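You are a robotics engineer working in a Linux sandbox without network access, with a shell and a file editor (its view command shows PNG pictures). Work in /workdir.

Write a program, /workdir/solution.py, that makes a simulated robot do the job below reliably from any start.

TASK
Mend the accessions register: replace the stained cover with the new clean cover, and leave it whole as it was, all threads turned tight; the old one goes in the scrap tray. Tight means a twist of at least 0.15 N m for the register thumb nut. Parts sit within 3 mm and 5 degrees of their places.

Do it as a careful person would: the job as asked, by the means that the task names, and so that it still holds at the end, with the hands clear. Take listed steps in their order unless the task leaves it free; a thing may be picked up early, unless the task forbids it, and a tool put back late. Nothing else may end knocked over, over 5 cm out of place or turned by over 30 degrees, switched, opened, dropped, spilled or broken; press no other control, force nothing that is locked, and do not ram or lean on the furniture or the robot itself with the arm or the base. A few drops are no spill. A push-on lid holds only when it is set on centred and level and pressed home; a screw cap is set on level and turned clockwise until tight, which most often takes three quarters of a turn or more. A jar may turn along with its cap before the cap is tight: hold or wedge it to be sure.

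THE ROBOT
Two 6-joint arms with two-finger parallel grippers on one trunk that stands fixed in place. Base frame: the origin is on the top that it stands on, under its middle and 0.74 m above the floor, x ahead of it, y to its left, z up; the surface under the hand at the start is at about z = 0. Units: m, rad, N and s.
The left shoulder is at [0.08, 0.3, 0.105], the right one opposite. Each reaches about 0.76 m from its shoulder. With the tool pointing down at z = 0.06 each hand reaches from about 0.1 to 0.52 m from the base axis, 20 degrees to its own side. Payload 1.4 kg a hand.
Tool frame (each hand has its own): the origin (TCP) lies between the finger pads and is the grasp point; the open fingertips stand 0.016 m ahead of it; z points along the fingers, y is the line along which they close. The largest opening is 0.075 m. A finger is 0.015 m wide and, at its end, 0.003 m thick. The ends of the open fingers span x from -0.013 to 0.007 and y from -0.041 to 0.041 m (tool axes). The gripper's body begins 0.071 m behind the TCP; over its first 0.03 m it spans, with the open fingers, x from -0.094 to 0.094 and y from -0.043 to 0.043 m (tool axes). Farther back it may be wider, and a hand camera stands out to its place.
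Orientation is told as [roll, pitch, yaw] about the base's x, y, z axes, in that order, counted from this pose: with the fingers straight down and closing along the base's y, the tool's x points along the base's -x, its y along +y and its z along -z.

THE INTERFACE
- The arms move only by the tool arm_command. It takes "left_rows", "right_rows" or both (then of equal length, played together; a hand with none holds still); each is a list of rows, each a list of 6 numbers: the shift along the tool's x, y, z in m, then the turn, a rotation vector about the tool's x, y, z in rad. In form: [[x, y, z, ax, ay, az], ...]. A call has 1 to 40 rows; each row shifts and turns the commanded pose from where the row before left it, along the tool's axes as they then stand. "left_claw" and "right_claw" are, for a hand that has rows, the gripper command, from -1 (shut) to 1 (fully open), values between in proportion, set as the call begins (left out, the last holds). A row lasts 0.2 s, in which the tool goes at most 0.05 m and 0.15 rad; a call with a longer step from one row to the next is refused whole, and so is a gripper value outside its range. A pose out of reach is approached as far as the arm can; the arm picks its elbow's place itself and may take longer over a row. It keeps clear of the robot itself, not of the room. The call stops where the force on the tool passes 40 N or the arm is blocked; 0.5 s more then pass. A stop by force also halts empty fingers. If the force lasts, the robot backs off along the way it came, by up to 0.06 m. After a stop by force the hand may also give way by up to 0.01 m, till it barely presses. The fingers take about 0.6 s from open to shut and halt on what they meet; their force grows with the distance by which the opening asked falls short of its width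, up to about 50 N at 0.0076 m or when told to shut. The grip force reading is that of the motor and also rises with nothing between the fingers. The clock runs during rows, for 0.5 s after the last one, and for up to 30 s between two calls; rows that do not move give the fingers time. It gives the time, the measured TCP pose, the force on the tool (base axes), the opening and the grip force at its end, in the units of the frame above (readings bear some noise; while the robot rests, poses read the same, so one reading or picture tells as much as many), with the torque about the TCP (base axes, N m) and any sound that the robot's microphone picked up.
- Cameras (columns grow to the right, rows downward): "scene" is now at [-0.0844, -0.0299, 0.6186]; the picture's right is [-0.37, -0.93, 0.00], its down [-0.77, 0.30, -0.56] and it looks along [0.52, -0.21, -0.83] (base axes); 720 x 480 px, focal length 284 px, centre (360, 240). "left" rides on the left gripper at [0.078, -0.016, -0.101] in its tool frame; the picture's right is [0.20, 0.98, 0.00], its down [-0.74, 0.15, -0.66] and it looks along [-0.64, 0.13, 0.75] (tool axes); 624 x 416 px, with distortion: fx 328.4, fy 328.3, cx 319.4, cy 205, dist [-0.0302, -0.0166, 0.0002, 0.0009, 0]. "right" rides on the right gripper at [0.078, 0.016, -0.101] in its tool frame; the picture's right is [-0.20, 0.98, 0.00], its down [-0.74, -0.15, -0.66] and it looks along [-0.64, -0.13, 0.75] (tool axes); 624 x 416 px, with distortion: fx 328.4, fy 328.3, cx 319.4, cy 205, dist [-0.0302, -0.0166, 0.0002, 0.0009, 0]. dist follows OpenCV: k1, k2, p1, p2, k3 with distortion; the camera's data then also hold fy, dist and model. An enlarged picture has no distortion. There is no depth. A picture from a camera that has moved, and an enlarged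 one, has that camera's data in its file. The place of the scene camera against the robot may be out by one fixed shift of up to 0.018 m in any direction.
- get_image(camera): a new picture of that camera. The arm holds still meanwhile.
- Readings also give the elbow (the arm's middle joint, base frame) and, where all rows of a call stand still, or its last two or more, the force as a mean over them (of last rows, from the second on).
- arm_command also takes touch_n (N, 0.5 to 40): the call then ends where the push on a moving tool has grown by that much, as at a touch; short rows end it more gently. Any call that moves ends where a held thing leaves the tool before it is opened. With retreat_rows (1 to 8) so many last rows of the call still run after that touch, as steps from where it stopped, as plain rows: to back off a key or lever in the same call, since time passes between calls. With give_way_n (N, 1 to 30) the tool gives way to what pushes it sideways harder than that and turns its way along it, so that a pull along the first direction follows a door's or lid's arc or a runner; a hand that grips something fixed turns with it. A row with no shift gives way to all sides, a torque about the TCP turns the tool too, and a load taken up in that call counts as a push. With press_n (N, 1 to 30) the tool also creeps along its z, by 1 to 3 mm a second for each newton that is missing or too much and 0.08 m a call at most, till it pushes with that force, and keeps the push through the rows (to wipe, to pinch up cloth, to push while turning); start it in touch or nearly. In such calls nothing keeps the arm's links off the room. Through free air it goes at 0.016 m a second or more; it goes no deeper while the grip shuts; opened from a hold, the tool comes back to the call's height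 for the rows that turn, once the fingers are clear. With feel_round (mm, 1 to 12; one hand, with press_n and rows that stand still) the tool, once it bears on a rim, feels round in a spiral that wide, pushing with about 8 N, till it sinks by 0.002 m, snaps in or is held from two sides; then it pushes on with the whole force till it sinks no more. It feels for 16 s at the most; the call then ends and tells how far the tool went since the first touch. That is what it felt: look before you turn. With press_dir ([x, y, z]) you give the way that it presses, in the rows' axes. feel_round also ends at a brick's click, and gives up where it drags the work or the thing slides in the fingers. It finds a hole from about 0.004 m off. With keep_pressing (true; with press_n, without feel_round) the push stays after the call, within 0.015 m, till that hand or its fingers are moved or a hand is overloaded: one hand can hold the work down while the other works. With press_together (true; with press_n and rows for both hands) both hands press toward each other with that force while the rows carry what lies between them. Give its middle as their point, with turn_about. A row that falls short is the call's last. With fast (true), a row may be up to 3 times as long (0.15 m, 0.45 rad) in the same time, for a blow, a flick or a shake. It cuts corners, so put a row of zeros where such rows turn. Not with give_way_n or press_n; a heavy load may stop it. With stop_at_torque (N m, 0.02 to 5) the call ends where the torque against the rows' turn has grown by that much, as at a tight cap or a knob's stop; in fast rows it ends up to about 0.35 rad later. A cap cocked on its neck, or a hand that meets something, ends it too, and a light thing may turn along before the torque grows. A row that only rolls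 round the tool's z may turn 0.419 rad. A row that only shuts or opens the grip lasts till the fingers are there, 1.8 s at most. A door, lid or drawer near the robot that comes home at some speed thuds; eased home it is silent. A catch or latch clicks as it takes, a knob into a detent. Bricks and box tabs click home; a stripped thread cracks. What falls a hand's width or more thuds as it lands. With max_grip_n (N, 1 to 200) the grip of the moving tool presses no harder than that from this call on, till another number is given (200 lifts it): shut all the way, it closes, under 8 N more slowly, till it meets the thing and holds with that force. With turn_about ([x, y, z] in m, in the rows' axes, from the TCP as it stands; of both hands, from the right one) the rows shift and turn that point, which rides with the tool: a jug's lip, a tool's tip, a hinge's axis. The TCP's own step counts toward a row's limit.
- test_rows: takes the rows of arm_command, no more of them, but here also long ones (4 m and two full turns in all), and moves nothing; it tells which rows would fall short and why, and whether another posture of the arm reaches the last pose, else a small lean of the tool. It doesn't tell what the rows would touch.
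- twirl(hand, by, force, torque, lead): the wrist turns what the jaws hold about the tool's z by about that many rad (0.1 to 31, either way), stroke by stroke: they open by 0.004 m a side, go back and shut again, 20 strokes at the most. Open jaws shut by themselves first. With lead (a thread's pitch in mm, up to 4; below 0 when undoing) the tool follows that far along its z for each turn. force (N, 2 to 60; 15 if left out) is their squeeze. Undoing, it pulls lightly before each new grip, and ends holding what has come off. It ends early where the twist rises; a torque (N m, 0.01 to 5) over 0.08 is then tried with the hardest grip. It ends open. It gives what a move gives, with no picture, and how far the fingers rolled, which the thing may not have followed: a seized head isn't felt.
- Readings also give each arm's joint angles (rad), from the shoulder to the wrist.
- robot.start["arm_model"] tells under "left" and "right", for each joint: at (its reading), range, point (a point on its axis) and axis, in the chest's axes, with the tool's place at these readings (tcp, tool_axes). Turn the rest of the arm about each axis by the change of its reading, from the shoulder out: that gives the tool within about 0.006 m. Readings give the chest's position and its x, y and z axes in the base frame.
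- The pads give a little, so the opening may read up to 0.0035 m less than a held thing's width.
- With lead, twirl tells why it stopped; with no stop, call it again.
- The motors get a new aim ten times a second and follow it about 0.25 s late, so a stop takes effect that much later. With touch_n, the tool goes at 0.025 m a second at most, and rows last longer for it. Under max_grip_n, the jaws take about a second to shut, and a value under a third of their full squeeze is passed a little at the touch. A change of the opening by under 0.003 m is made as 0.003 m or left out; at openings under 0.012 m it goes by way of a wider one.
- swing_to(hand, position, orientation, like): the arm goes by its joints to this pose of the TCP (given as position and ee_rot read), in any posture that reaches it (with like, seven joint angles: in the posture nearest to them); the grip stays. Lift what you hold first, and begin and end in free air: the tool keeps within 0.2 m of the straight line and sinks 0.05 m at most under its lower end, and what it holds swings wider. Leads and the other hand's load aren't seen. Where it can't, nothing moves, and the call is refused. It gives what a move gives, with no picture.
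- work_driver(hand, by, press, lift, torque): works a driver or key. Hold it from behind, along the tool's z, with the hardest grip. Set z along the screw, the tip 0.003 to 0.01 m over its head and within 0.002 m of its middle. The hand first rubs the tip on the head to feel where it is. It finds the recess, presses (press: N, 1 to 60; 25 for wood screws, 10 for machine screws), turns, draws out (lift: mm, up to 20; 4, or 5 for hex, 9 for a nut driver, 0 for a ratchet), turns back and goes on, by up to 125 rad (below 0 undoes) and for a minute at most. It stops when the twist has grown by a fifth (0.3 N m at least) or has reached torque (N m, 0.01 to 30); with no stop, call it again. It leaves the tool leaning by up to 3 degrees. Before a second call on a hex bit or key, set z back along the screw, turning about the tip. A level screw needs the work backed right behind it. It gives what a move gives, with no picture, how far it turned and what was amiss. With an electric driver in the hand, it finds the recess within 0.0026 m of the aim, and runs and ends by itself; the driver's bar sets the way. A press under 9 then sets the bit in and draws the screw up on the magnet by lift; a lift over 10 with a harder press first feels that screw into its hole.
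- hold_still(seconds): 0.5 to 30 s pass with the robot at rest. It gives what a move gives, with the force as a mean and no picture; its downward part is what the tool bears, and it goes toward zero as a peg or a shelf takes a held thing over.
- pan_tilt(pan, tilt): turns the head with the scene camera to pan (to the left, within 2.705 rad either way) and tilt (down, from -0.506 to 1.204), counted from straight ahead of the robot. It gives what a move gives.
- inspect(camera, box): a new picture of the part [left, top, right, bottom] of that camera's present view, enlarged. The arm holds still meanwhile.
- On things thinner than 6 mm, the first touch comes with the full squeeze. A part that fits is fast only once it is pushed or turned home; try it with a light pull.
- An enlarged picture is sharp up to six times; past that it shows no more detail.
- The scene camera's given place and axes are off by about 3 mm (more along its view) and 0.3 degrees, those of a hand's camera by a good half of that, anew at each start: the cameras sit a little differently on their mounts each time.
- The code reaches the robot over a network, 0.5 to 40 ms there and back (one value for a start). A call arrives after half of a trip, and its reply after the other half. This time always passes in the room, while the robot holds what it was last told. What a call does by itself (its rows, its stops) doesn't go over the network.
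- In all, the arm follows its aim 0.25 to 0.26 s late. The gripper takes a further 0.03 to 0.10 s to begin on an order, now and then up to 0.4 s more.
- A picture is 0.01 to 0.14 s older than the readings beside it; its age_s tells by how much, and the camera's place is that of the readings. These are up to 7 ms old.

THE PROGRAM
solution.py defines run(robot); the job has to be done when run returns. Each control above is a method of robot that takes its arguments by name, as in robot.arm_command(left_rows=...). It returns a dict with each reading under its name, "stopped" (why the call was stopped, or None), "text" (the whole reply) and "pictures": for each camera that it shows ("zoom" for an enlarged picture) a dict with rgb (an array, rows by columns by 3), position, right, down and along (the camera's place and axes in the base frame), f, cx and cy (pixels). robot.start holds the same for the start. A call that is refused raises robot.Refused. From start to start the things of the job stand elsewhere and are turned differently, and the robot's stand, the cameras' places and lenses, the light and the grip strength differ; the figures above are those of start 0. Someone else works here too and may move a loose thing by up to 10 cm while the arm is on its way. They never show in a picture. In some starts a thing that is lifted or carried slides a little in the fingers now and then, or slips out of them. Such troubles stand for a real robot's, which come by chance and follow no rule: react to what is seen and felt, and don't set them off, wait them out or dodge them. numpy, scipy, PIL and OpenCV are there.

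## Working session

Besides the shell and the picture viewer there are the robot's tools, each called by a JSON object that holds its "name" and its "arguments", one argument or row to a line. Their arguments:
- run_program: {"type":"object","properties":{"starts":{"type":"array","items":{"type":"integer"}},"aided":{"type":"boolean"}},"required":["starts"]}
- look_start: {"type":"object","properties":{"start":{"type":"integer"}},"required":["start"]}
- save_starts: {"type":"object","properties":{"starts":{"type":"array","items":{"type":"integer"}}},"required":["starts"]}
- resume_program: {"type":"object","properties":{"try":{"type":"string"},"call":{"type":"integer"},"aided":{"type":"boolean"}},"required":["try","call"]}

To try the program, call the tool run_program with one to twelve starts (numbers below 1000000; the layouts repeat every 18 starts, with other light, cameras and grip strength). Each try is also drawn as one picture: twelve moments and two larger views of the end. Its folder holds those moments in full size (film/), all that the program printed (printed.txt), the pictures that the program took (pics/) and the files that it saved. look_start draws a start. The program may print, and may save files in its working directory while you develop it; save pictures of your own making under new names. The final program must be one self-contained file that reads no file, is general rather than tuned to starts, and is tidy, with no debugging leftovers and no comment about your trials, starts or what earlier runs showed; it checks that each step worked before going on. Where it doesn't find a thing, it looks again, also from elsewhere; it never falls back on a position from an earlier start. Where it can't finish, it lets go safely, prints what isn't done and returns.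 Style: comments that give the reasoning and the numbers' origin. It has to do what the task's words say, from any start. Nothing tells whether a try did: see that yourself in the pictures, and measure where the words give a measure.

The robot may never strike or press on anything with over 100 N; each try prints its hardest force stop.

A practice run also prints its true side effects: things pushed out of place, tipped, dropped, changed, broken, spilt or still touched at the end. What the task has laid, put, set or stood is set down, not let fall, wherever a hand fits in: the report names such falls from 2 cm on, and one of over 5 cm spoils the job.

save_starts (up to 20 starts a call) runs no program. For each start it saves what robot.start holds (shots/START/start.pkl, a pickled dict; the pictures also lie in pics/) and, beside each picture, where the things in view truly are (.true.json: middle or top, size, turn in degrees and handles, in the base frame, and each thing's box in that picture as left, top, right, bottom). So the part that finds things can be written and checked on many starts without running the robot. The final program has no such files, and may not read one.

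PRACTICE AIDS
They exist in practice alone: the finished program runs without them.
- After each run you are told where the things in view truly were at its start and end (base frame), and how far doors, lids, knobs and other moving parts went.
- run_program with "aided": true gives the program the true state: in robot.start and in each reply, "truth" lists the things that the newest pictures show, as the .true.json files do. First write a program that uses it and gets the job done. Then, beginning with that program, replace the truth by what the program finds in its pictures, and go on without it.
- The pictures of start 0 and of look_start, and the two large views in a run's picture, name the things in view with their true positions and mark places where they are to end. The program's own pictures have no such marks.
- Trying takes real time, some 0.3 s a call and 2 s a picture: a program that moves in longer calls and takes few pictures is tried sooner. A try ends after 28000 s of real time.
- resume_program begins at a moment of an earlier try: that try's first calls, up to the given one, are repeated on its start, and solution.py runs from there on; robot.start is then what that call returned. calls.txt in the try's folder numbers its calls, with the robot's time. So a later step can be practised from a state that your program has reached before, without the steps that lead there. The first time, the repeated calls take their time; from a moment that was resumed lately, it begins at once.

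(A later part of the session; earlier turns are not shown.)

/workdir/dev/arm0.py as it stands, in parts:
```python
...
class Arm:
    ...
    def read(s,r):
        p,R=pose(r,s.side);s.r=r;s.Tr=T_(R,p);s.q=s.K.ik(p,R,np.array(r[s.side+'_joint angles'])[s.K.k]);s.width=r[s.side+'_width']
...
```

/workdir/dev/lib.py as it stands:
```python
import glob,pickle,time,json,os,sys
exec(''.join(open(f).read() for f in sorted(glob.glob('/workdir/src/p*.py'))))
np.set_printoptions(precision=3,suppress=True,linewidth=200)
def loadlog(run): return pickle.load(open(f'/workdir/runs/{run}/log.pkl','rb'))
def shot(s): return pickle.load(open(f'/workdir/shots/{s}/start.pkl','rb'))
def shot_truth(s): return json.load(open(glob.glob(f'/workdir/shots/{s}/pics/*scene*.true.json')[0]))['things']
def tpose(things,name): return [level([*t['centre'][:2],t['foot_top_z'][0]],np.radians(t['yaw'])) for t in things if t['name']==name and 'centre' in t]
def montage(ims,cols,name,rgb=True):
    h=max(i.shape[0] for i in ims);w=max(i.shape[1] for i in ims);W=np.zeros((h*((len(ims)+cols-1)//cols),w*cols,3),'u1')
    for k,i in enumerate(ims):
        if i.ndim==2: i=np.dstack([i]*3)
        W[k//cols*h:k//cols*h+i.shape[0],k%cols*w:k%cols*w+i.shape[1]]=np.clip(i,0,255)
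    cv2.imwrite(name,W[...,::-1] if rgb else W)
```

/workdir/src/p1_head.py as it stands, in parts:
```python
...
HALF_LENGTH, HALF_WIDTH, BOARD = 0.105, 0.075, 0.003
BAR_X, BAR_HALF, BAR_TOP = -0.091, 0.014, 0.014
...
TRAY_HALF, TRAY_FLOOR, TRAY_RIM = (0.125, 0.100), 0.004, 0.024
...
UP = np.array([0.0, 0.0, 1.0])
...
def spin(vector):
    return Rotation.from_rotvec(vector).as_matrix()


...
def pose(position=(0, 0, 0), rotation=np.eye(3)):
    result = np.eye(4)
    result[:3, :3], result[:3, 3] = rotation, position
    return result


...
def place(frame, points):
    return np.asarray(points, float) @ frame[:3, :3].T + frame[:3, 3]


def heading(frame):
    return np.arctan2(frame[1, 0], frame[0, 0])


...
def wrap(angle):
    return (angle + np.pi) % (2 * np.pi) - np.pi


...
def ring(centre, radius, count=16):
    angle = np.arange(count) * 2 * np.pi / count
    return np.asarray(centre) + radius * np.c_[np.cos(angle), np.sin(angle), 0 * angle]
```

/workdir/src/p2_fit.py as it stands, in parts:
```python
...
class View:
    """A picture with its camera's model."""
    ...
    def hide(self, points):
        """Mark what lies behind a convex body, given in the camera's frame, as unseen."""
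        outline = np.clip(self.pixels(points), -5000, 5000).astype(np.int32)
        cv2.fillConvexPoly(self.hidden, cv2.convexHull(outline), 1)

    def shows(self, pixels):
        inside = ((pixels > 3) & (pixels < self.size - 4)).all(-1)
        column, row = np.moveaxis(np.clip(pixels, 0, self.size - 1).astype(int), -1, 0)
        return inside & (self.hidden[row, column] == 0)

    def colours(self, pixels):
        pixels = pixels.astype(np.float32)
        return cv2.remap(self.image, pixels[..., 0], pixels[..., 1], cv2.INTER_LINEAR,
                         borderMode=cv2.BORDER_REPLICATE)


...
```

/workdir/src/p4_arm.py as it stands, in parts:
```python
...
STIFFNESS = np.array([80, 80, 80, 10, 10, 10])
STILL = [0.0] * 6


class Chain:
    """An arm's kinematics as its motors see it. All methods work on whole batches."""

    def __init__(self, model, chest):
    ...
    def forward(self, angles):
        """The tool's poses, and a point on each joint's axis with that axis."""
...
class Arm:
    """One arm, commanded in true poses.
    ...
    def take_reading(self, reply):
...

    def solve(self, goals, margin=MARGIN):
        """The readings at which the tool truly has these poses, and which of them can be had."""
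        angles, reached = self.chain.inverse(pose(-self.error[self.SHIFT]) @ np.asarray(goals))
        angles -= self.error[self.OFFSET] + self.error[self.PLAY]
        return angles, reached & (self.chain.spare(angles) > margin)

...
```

View /workdir/tmp/m.png

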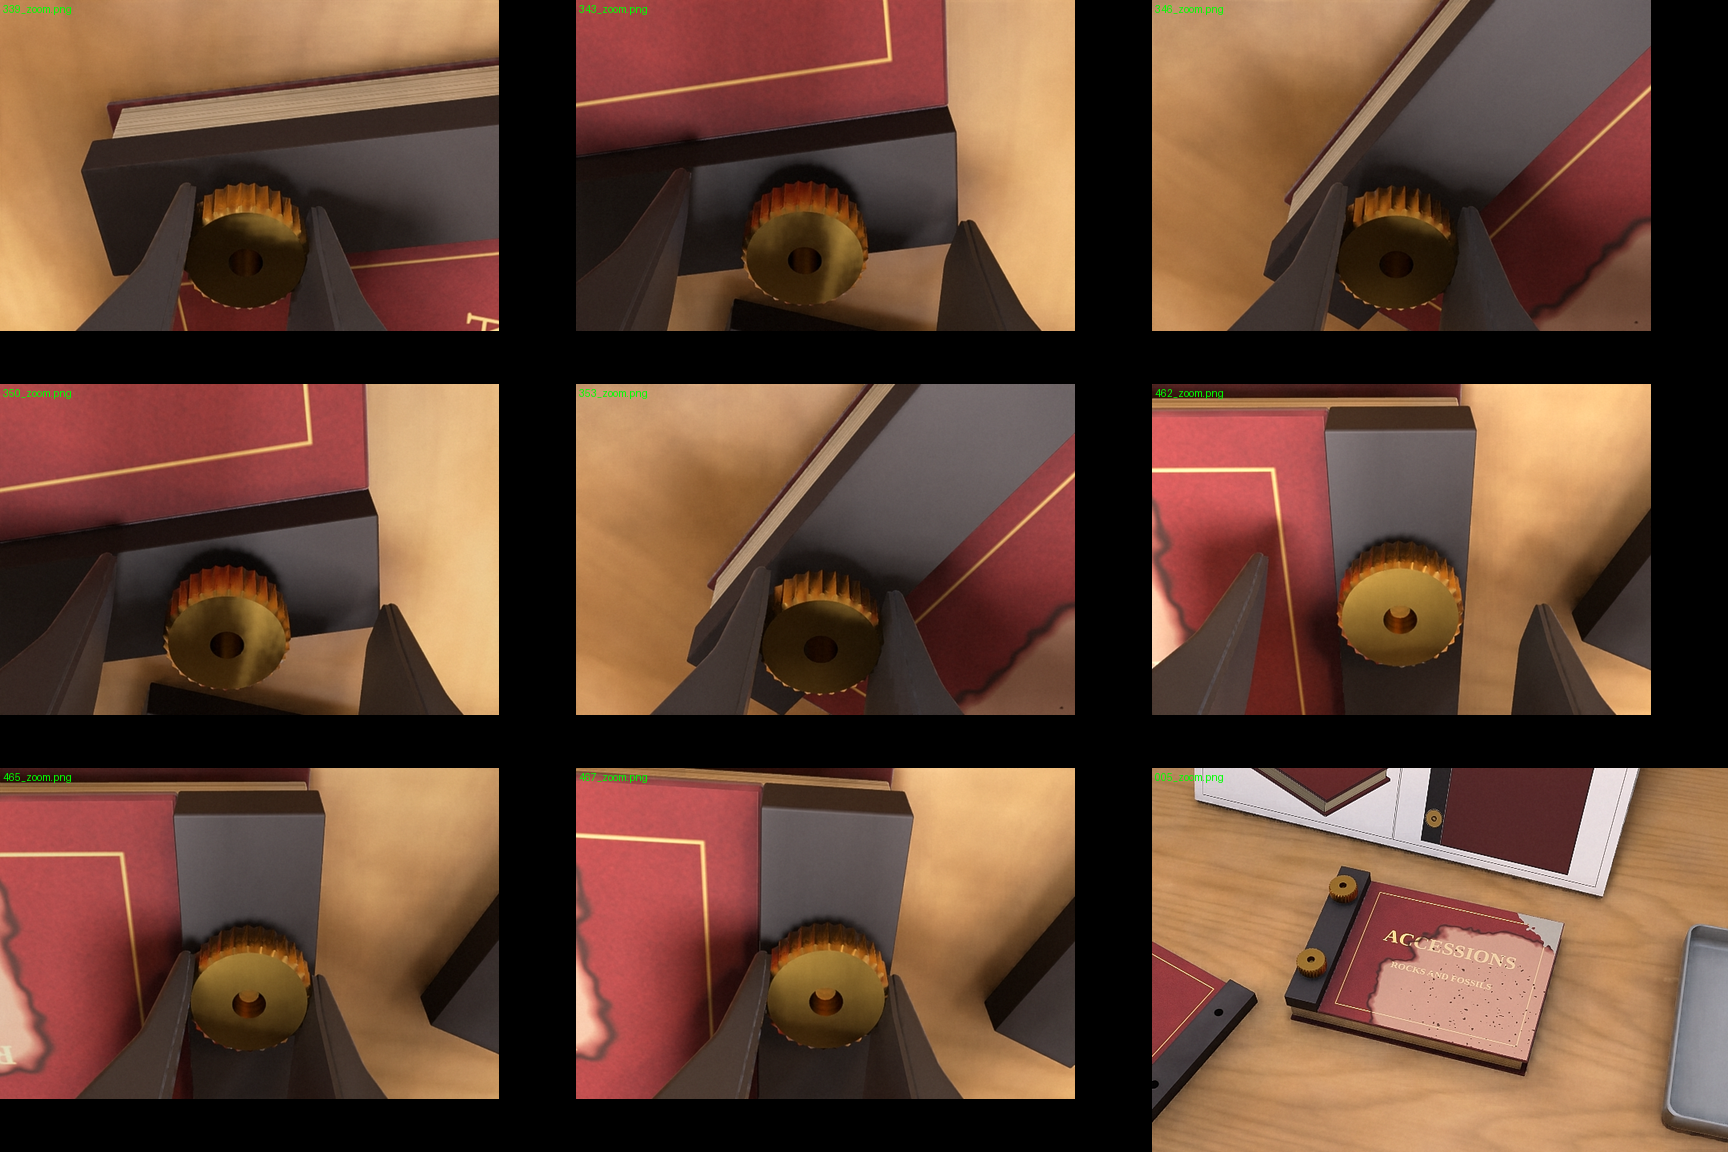

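```bash
cd /workdir && cat > src/p3_scene.py <<'E'
# ------------------------------------------------------------------ finding things from above

CELL = 0.004
GRID = np.dstack(np.meshgrid(np.arange(-0.24, 0.84, CELL), np.arange(-0.76, 0.76, CELL), indexing='ij'))


def cells(points):
    """The grid's row and column under each point."""
    index = np.rint((points[..., :2] - GRID[0, 0]) / CELL).astype(int)
    return tuple(np.moveaxis(np.clip(index, 0, np.array(GRID.shape[:2]) - 1), -1, 0))


def outside(points, half_length, half_width):
    """How far points lie outside a rectangle about the origin; negative within."""
    return np.maximum(abs(points[..., 0]) - half_length, abs(points[..., 1]) - half_width)


class Overhead:
    """A picture redrawn as seen from straight above, true for things at one height.

    Its cells are sorted by their colour relative to the table's wood, which cancels the light
    and the camera's tint. The limits lie between the log ratios measured on the parts.
    """

    def __init__(self, view, height, wood=None):
        self.eye, self.height = view.pose[:3, 3], height
        points = place(inv(view.pose), np.dstack([GRID, np.full(GRID.shape[:2], height)]))
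        pixels = view.pixels(points)
        self.seen = view.shows(pixels) & (points[..., 2] > 0.05)
        colour = np.log(view.colours(pixels) + 4)
        if wood is None:
            # Most of what is orange in front of the robot is the table.
            orange = (np.diff(colour) < -0.15).all(-1) & (outside(GRID - (0.25, 0), 0.25, 0.5) < 0)
            wood = np.median(colour[self.seen & orange], axis=0)
        self.wood_colour = wood
        red, green, blue = np.moveaxis(colour - wood, -1, 0)
        redness, yellowness = red - green, green - blue
        grey = (redness < -0.19) & (yellowness < -0.2)
        self.wood = (abs(redness) < 0.12) & (abs(yellowness) < 0.16) & (green > -1.1)
        self.red = (redness > 0.2) & (yellowness < -0.15)
        self.stain = (abs(redness - 0.02) < 0.18) & (yellowness < -0.18) & (green > -0.5)
        self.black = (redness < -0.1) & (yellowness < -0.2) & (green < -0.4)
        self.grey = grey & (green > -0.6) & (green < 0.3)
        self.white = grey & (green >= 0.3)
        self.brass = (yellowness > 0.22) & (redness < 0.3)

    def match(self, pattern, turn, near=None):
        """The pose at which a pattern agrees best with the colours, and how well (1 is perfect).

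        A pattern is a list of a region, the cells that speak for it, and those against it.
        Hidden cells count for nothing. The yaws are searched coarsely, then finely.
        """
        reach = np.arange(-46, 47) * CELL
        local = np.dstack(np.meshgrid(reach, reach, indexing='ij'))
        votes = [(self.seen * (1.0 * pro - contra)).astype(np.float32) for _, pro, contra in pattern]
        allowed = True if near is None else norm(GRID - near[:2], axis=-1) < 0.16

        def best_at(yaw):
            points = local @ spin(yaw * UP)[:2, :2]
            weights = [region(points).astype(np.float32) for region, _, _ in pattern]
            score = sum(cv2.filter2D(vote, -1, weight / weight.sum(), borderType=cv2.BORDER_CONSTANT)
                        for vote, weight in zip(votes, weights)) * allowed / len(pattern)
            cell = np.unravel_index(score.argmax(), score.shape)
            return score[cell], yaw, *GRID[cell]

        coarse = max(best_at(yaw) for yaw in np.arange(0, turn, np.radians(10)))
        score, yaw, x, y = max(best_at(coarse[1] + step) for step in np.radians(np.arange(-6, 6.1, 1.5)))
        return (x, y, yaw), score

    def find_cover(self, stained):
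        def bar(points):
            return outside(points - (BAR_X, 0), BAR_HALF, HALF_WIDTH) < 0

        def red_part(points):
            return outside(points - (-0.066, 0), 0.009, HALF_WIDTH) < 0

        def telling_part(points):          # where the old cover has its stain
            return outside(points - (0.04, -0.015), 0.055, 0.05) < 0

        def board(points):
            return outside(points - (BAR_HALF, 0), HALF_LENGTH - BAR_HALF, HALF_WIDTH) < 0

        def surround(points):
            return abs(outside(points, HALF_LENGTH, HALF_WIDTH) - 0.015) < 0.008

        telling, cloth = self.stain if stained else self.red, self.red | self.stain
        # The leaflet shows covers too, but on white paper.
        return self.match([(bar, self.black, ~self.black & ~self.brass),
                           (red_part, self.red, ~self.red), (telling_part, telling, ~telling),
                           (board, cloth, ~cloth),
                           (surround, self.wood | self.grey, 3 * self.white + self.red)], 2 * np.pi)

    def find_tray(self, near=None):
        def rim(points):
            return abs(outside(points, *TRAY_HALF) + 0.012) < 0.012

        def surround(points):
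            return abs(outside(points, *TRAY_HALF) - 0.012) < 0.012

        metal = self.grey | self.black | self.white
        return self.match([(rim, metal, ~metal), (surround, self.wood, metal),
                           (lambda points: outside(points, *TRAY_HALF) < -0.02, self.grey, ~self.grey)], np.pi, near)

    def standing(self, low):
        """Cells at or behind something tall. No table, and no known low thing, shows beyond it."""
        ray = GRID - self.eye[:2]
        distance = norm(ray, axis=-1)
        bearing = (np.degrees(np.arctan2(ray[..., 1], ray[..., 0])) + 180).astype(int)
        table = cv2.erode((self.seen & self.wood).astype(np.uint8), np.ones((3, 3))).astype(bool) | low
        farthest = np.zeros(361)
        np.maximum.at(farthest, bearing[table], distance[table])
        return distance > farthest[bearing] + 3 * CELL


E
python3 - <<'E'
import re
s=open('/workdir/src/p4_arm.py').read()
s=s.replace('''    def solve(self, goals, margin=MARGIN):''','''    def body(self, angles=None):
        """Centres and radii of balls that fill the arm, sized from pictures of it."""
        angles = self.angles if angles is None else angles
        tools, joints, axes = self.chain.forward(angles + self.error[self.OFFSET])
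        base, shoulder, elbow, wrist, knuckle, _ = joints.swapaxes(0, 1)
        knee = elbow + 0.2 * np.cross(wrist - elbow, axes[:, 2])        # the forearm is cranked
        links = [(base * [1, 1, 0.3], base, 2, 0.055), (shoulder, elbow, 7, 0.045), (elbow, knee, 2, 0.055),
                 (knee, wrist, 7, 0.042), (wrist, knuckle, 2, 0.045)]
        hand = HAND_BALLS * [1, 1 if self.side == 'left' else -1, 1, 1]
        centres = [np.linspace(start, end, count, axis=1) for start, end, count, _ in links]
        centres.append(hand[:, :3] @ tools[:, :3, :3].swapaxes(1, 2) + tools[:, None, :3, 3])
        radii = np.repeat([link[3] for link in links], [link[2] for link in links])
        return np.concatenate(centres, 1) + self.error[self.SHIFT], np.r_[radii, hand[:, 3]]

    def solve(self, goals, margin=MARGIN):''')
s=s.replace('''STILL = [0.0] * 6
''','''STILL = [0.0] * 6
# The left hand in its tool frame, as balls of x, y, z and radius: body, camera and fingers.
HAND_BALLS = np.array([[-0.044, 0, -0.145, 0.045], [-0.044, 0, -0.095, 0.052], [0.02, 0, -0.105, 0.035],
                       [0.075, -0.016, -0.112, 0.032], [-0.015, 0.03, -0.045, 0.028], [-0.015, -0.03, -0.045, 0.028],
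                       [0, 0.025, -0.002, 0.018], [0, -0.025, -0.002, 0.018]])
''')
open('/workdir/src/p4_arm.py','w').write(s)
s=open('/workdir/src/p2_fit.py').read()
s=s.replace('''    def shows(self, pixels):''','''    def hide_balls(self, centres, radii):
        """The same for balls, given in the base frame."""
        for centre, radius in zip(place(inv(self.pose), centres), radii):
            if centre[2] > radius:
                sight = Rotation.align_vectors([centre], [UP])[0].as_matrix()
                self.hide(place(pose(centre, sight), ring((0, 0, 0), radius)))

    def shows(self, pixels):''')
open('/workdir/src/p2_fit.py','w').write(s)
E
cat > dev/t4.py <<'E'
exec(open('/workdir/dev/lib.py').read())
class R: pass
def cases():
    for s in range(18): yield f's{s}',shot(s),shot(s),shot(s)['pictures']['scene'],shot_truth(s)
    for s in (0,1,6,8,9,13,17,22,23,29,30,33):
        L=loadlog(f'012_start{s}');k=[i for i,e in enumerate(L['log']) if e['name']=='get_image'][0]
        yield f'r{s}',L['start'],L['log'][k-1]['r'],L['log'][k]['r']['pictures']['scene'],L['start']['truth']
if __name__=='__main__':
  ims=[];cls=[]
  for name,st,rep,pic,tr in cases():
    rb=R();rb.start=st;v=View(pic)
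    for side in ('left','right'):
        a=Arm(rb,side);a.take_reading(rep);c,r=a.body();v.hide_balls(c[0],r+.012)
    v.hide_balls(np.linspace((0,0,0),(-.02,0,.55),20),np.linspace(.06,.03,20))
    t0=time.time();out=name
    for what,h,f in (('stained cover',.028,lambda o:o.find_cover(True)),('clean cover',.005,lambda o:o.find_cover(False)),('scrap tray',.015,lambda o:o.find_tray())):
        o=Overhead(v,h);(x,y,yaw),sc=f(o);T=tpose(tr,what)[0];dy=wrap(yaw-heading(T)) if what!='scrap tray' else wrap(2*(yaw-heading(T)))/2
        out+=f' | {sc:.2f} {1e3*(x-T[0,3]):5.0f} {1e3*(y-T[1,3]):5.0f} {np.degrees(dy):5.1f}'
    print(out,round(time.time()-t0,1))
    im=v.image.astype('u1');cs,_=cv2.findContours(v.hidden,cv2.RETR_LIST,cv2.CHAIN_APPROX_NONE);cv2.drawContours(im,cs,-1,(0,255,0),1);ims.append(cv2.resize(im,None,fx=.7,fy=.7))
    c=np.zeros(GRID.shape[:2]+(3,),'u1')+np.array([0,0,255],'u1')
    for m,col in ((o.wood,(170,120,60)),(o.stain,(255,170,200)),(o.red,(255,0,0)),(o.grey,(130,130,130)),(o.black,(0,0,0)),(o.white,(255,255,255)),(o.brass,(255,255,0)),(~o.seen,(0,80,0))): c[m]=col
    cls.append(c[::-1,::-1])
  montage([ims[i] for i in (0,6,13,18,20,22,24,26,27)],3,'tmp/m.png');montage(cls[::2][:15]+[cls[13],cls[17],cls[23],cls[27],cls[29]],5,'tmp/c.png')
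E
python3 dev/t4.py
```

```text
s0 | 0.69    -9    -3  -1.0 | 0.33    34  -271  95.0 | 0.45     0    -4   1.5 2.0
s1 | 0.25  -142   287 -125.0 | 0.38    -9    10  -4.0 | 0.62    -4     0   1.5 2.0
s2 | 0.34   -71   282 153.5 | 0.72    -7    11  -0.5 | 0.47    -8     0   1.5 1.9
s3 | 0.40   -73   238  73.0 | 0.65     5     2   2.0 | 0.57     8    -8   1.5 1.9
s4 | 0.39  -446   264  82.5 | 0.42    -4    -3   1.0 | 0.55    -4   -12   1.5 2.0
s5 | 0.36  -438    -8  -9.5 | 0.31    -6     8   0.0 | 0.51    -4     4   1.5 2.0
s6 | 0.26    13    -1  -3.5 | 0.27    87  -340 -85.5 | 0.13   -56   986  71.5 1.9
s7 | 0.20  -537  -482 -179.0 | 0.48    -2     5  -1.0 | 0.74     0     4   1.5 1.9
s8 | 0.36     6    -6   0.0 | 0.44    10    -4   1.5 | 0.22    14   -10  -1.5 1.9
s9 | 0.48    -9    12   0.0 | 0.38   110  -245 -161.0 | 0.26    24   -18 -90.0 1.9
s10 | 0.41  -522    49 158.5 | 0.63    12   -12   1.0 | 0.52    12   -20   1.5 2.0
s11 | 0.42  -490   247  83.0 | 0.38    48  -297  13.5 | 0.45  -276  -432 -90.0 1.9
s12 | 0.32  -468   144  41.5 | 0.59     0    13  -2.0 | 0.55     0    -4   3.0 1.9
s13 | 0.33  -378   353  72.5 | 0.25  -332  -888 -160.5 | 0.57  -156  -483 -89.5 1.9
s14 | 0.42   -50   262 169.0 | 0.59   -10    -2   2.0 | 0.46   -10   -14   3.0 1.9
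s15 | 0.41  -510   280  90.0 | 0.39    -8     8   8.0 | 0.38  -268  1036 -90.0 2.0
s16 | 0.14  -559   450 118.5 | 0.45    -9    -7  -3.5 | 0.40   -12    -8   4.5 2.0
s17 | 0.47    16   -14   1.0 | 0.24  -131  -267 -74.0 | 0.33  -200  -411  89.5 2.0
r0 | 0.69    -9    -3  -1.0 | 0.33    34  -271  95.0 | 0.77     0    -4   0.0 2.0
r1 | 0.24    34  -773 -43.5 | 0.55   -13    10  -2.5 | 0.75    -8     0   0.0 1.9
r6 | 0.29   -55   327  84.0 | 0.64    11    -4   0.5 | 0.39   240  -434 -90.0 1.9
r8 | 0.41   110   290 110.0 | 0.81    10    -4   1.5 | 0.67   234  -434 -90.0 2.0
r9 | 0.48    -9    12   0.0 | 0.67     2    11  -1.0 | 0.65   220  -410 -90.0 2.0
r13 | 0.32  -386   361  65.5 | 0.50    -4    -8  -0.5 | 0.52  -244  -395  86.5 2.0
r17 | 0.57    16   -10  -0.5 | 0.76    21    -3   0.0 | 0.30  -232  -379  89.5 2.0
r22 | 0.44     6   272 -23.0 | 0.81    12    -3   1.0 | 0.65    16   -20   3.0 2.0
r23 | 0.33   -34   224  82.0 | 0.36    -2    -4   0.0 | 0.85    -4    -4   0.0 1.9
r29 | 0.67     2    -1  -1.0 | 0.57     8     3   2.0 | 0.40   232  -428 -90.0 2.0
r30 | 0.41   -44   312 100.5 | 0.81     0     1  -0.5 | 0.46   220  -428 -90.0 2.0
r33 | 0.44    94   308  -3.0 | 0.81     0     4  -2.0 | 0.56     4    -8   1.5 2.0
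```

View /workdir/tmp/m.png

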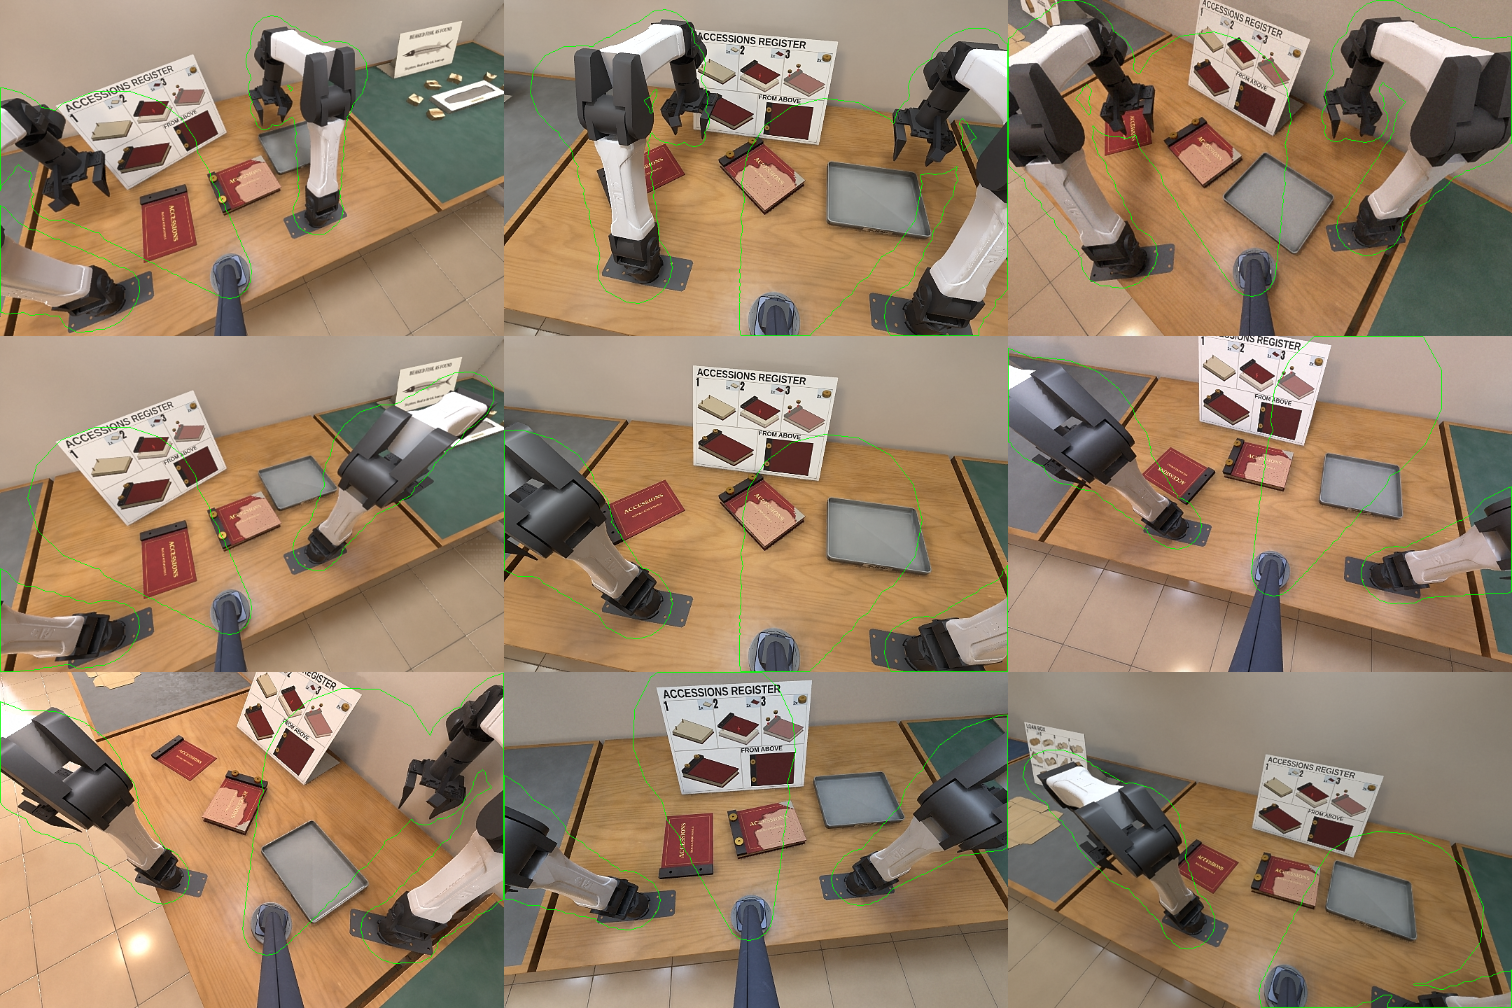

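View /workdir/tmp/c.png

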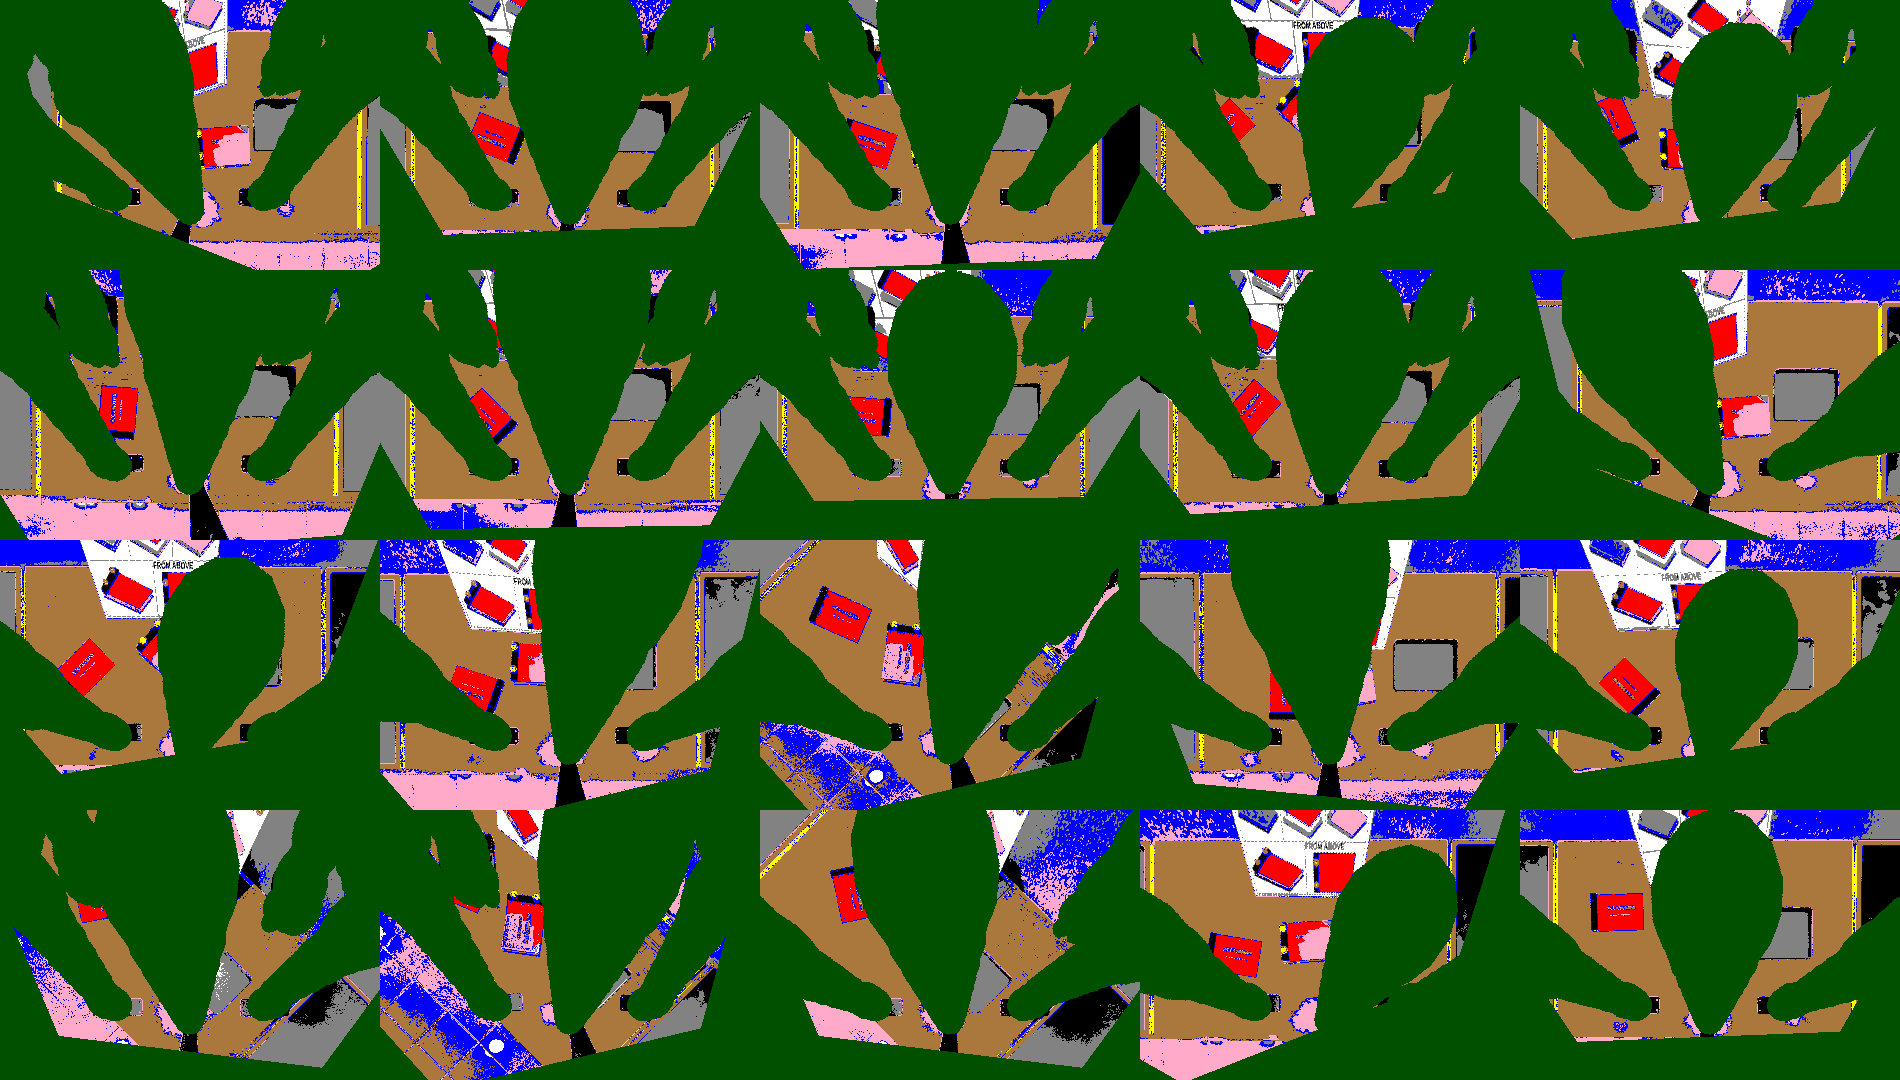

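```bash
cd /workdir && sed -i '/np.linspace((0,0,0),(-.02,0,.55)/d; s/r+.012/r+.006/' dev/t4.py && python3 - <<'E'
s=open('/workdir/dev/t4.py').read()
s=s.replace("    cls.append(","    z=Overhead(v,0);st=z.standing(np.zeros(GRID.shape[:2],bool));cs,_=cv2.findContours((st&z.seen).astype('u1'),cv2.RETR_LIST,cv2.CHAIN_APPROX_NONE);cv2.drawContours(c,cs,-1,(0,255,255),1)\n    cls.append(")
open('/workdir/dev/t4.py','w').write(s)
E
python3 dev/t4.py
```

```text
s0 | 0.78    -9    -3  -1.0 | 0.83    -2     1  -1.0 | 0.49     0    -4   1.5 1.8
s1 | 0.72   -10    11   1.0 | 0.56    -9     6   0.5 | 0.83    -4     4   0.0 1.8
s2 | 0.77   -15     6  -2.0 | 0.77    -7    11  -0.5 | 0.84    -8     4  -1.5 1.8
s3 | 0.74    -1    -6   0.0 | 0.82     5    -6  -1.0 | 0.84     8    -4   0.0 1.8
s4 | 0.77   -10    -8  -3.0 | 0.46    -4    -3   1.0 | 0.81    -4    -8   0.0 1.8
s5 | 0.78   -14     4  -1.0 | 0.85    -6     8   0.0 | 0.55    -4     4   1.5 1.8
s6 | 0.75     9    -1  -3.5 | 0.37    91  -344 -85.5 | 0.90    16   -10   0.0 1.8
s7 | 0.79    -9    10  -2.0 | 0.78    -2     5   0.0 | 0.85     0     8   1.5 1.7
s8 | 0.79     6    -6   0.0 | 0.47    10    -4   1.5 | 0.87    14   -10   0.0 1.7
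s9 | 0.77    -9    12   0.0 | 0.41   106  -245 -164.0 | 0.94     0    10   0.0 1.7
s10 | 0.71     2   -19   0.0 | 0.63    12   -12   1.0 | 0.78    12   -16  -1.5 1.8
s11 | 0.77   -14    -1  -1.0 | 0.40    48  -297  13.5 | 0.92    -4    -8   0.0 1.8
s12 | 0.77    -4     4  -1.0 | 0.61     0    13  -2.0 | 0.83     0     4   0.0 1.7
s13 | 0.75    -6    -3  -0.5 | 0.41  -132  -264  23.5 | 0.93    -4    -7  -0.5 1.8
s14 | 0.79   -14    -6  -1.0 | 0.61   -10    -2   2.0 | 0.87    -6   -10   0.0 1.8
s15 | 0.74    -6    12  -3.0 | 0.47    -4    12   5.0 | 0.88     4     8   0.0 1.8
s16 | 0.76   -19     6  -1.5 | 0.50   -13    -7  -6.0 | 0.84    -8     0   1.5 1.8
s17 | 0.64    16   -14   1.0 | 0.35  -131  -267 -74.0 | 0.93    12   -11  -0.5 1.8
r0 | 0.78    -9    -3  -1.0 | 0.84    -2     1  -1.0 | 0.81    -4    -4   0.0 1.8
r1 | 0.74   -14    11  -2.0 | 0.73    -9    10   0.5 | 0.91    -8     0   0.0 1.7
r6 | 0.75     9    -1  -3.5 | 0.70    11    -4   0.5 | 0.93    16   -10   0.0 1.8
r8 | 0.81     6    -6   0.0 | 0.80    10    -4   1.5 | 0.91    14   -10   0.0 1.8
r9 | 0.78    -9    12   0.0 | 0.70    -6    15  -1.0 | 0.94     0    10   0.0 1.8
r13 | 0.73    -6    -7   2.5 | 0.71    -4    -8   2.5 | 0.93    -8    -7  -0.5 1.7
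r17 | 0.69    16   -10   1.0 | 0.72    21    -3   0.0 | 0.93    12   -11  -0.5 1.8
r22 | 0.80     6    -8  -2.0 | 0.82    12    -3   1.0 | 0.90    16   -16   0.0 1.8
r23 | 0.79   -10    -4  -1.0 | 0.85    -6    -4   0.0 | 0.87    -4    -4   0.0 1.7
r29 | 0.78     2    -1  -1.0 | 0.62     8     3   2.0 | 0.93     8    -4   0.0 1.8
r30 | 0.81    -4    -8  -1.0 | 0.82     0     1  -0.5 | 0.93     0    -8   0.0 1.7
r33 | 0.78    -2     4   0.0 | 0.81     0     4  -2.0 | 0.92     4    -4   0.0 1.7
```

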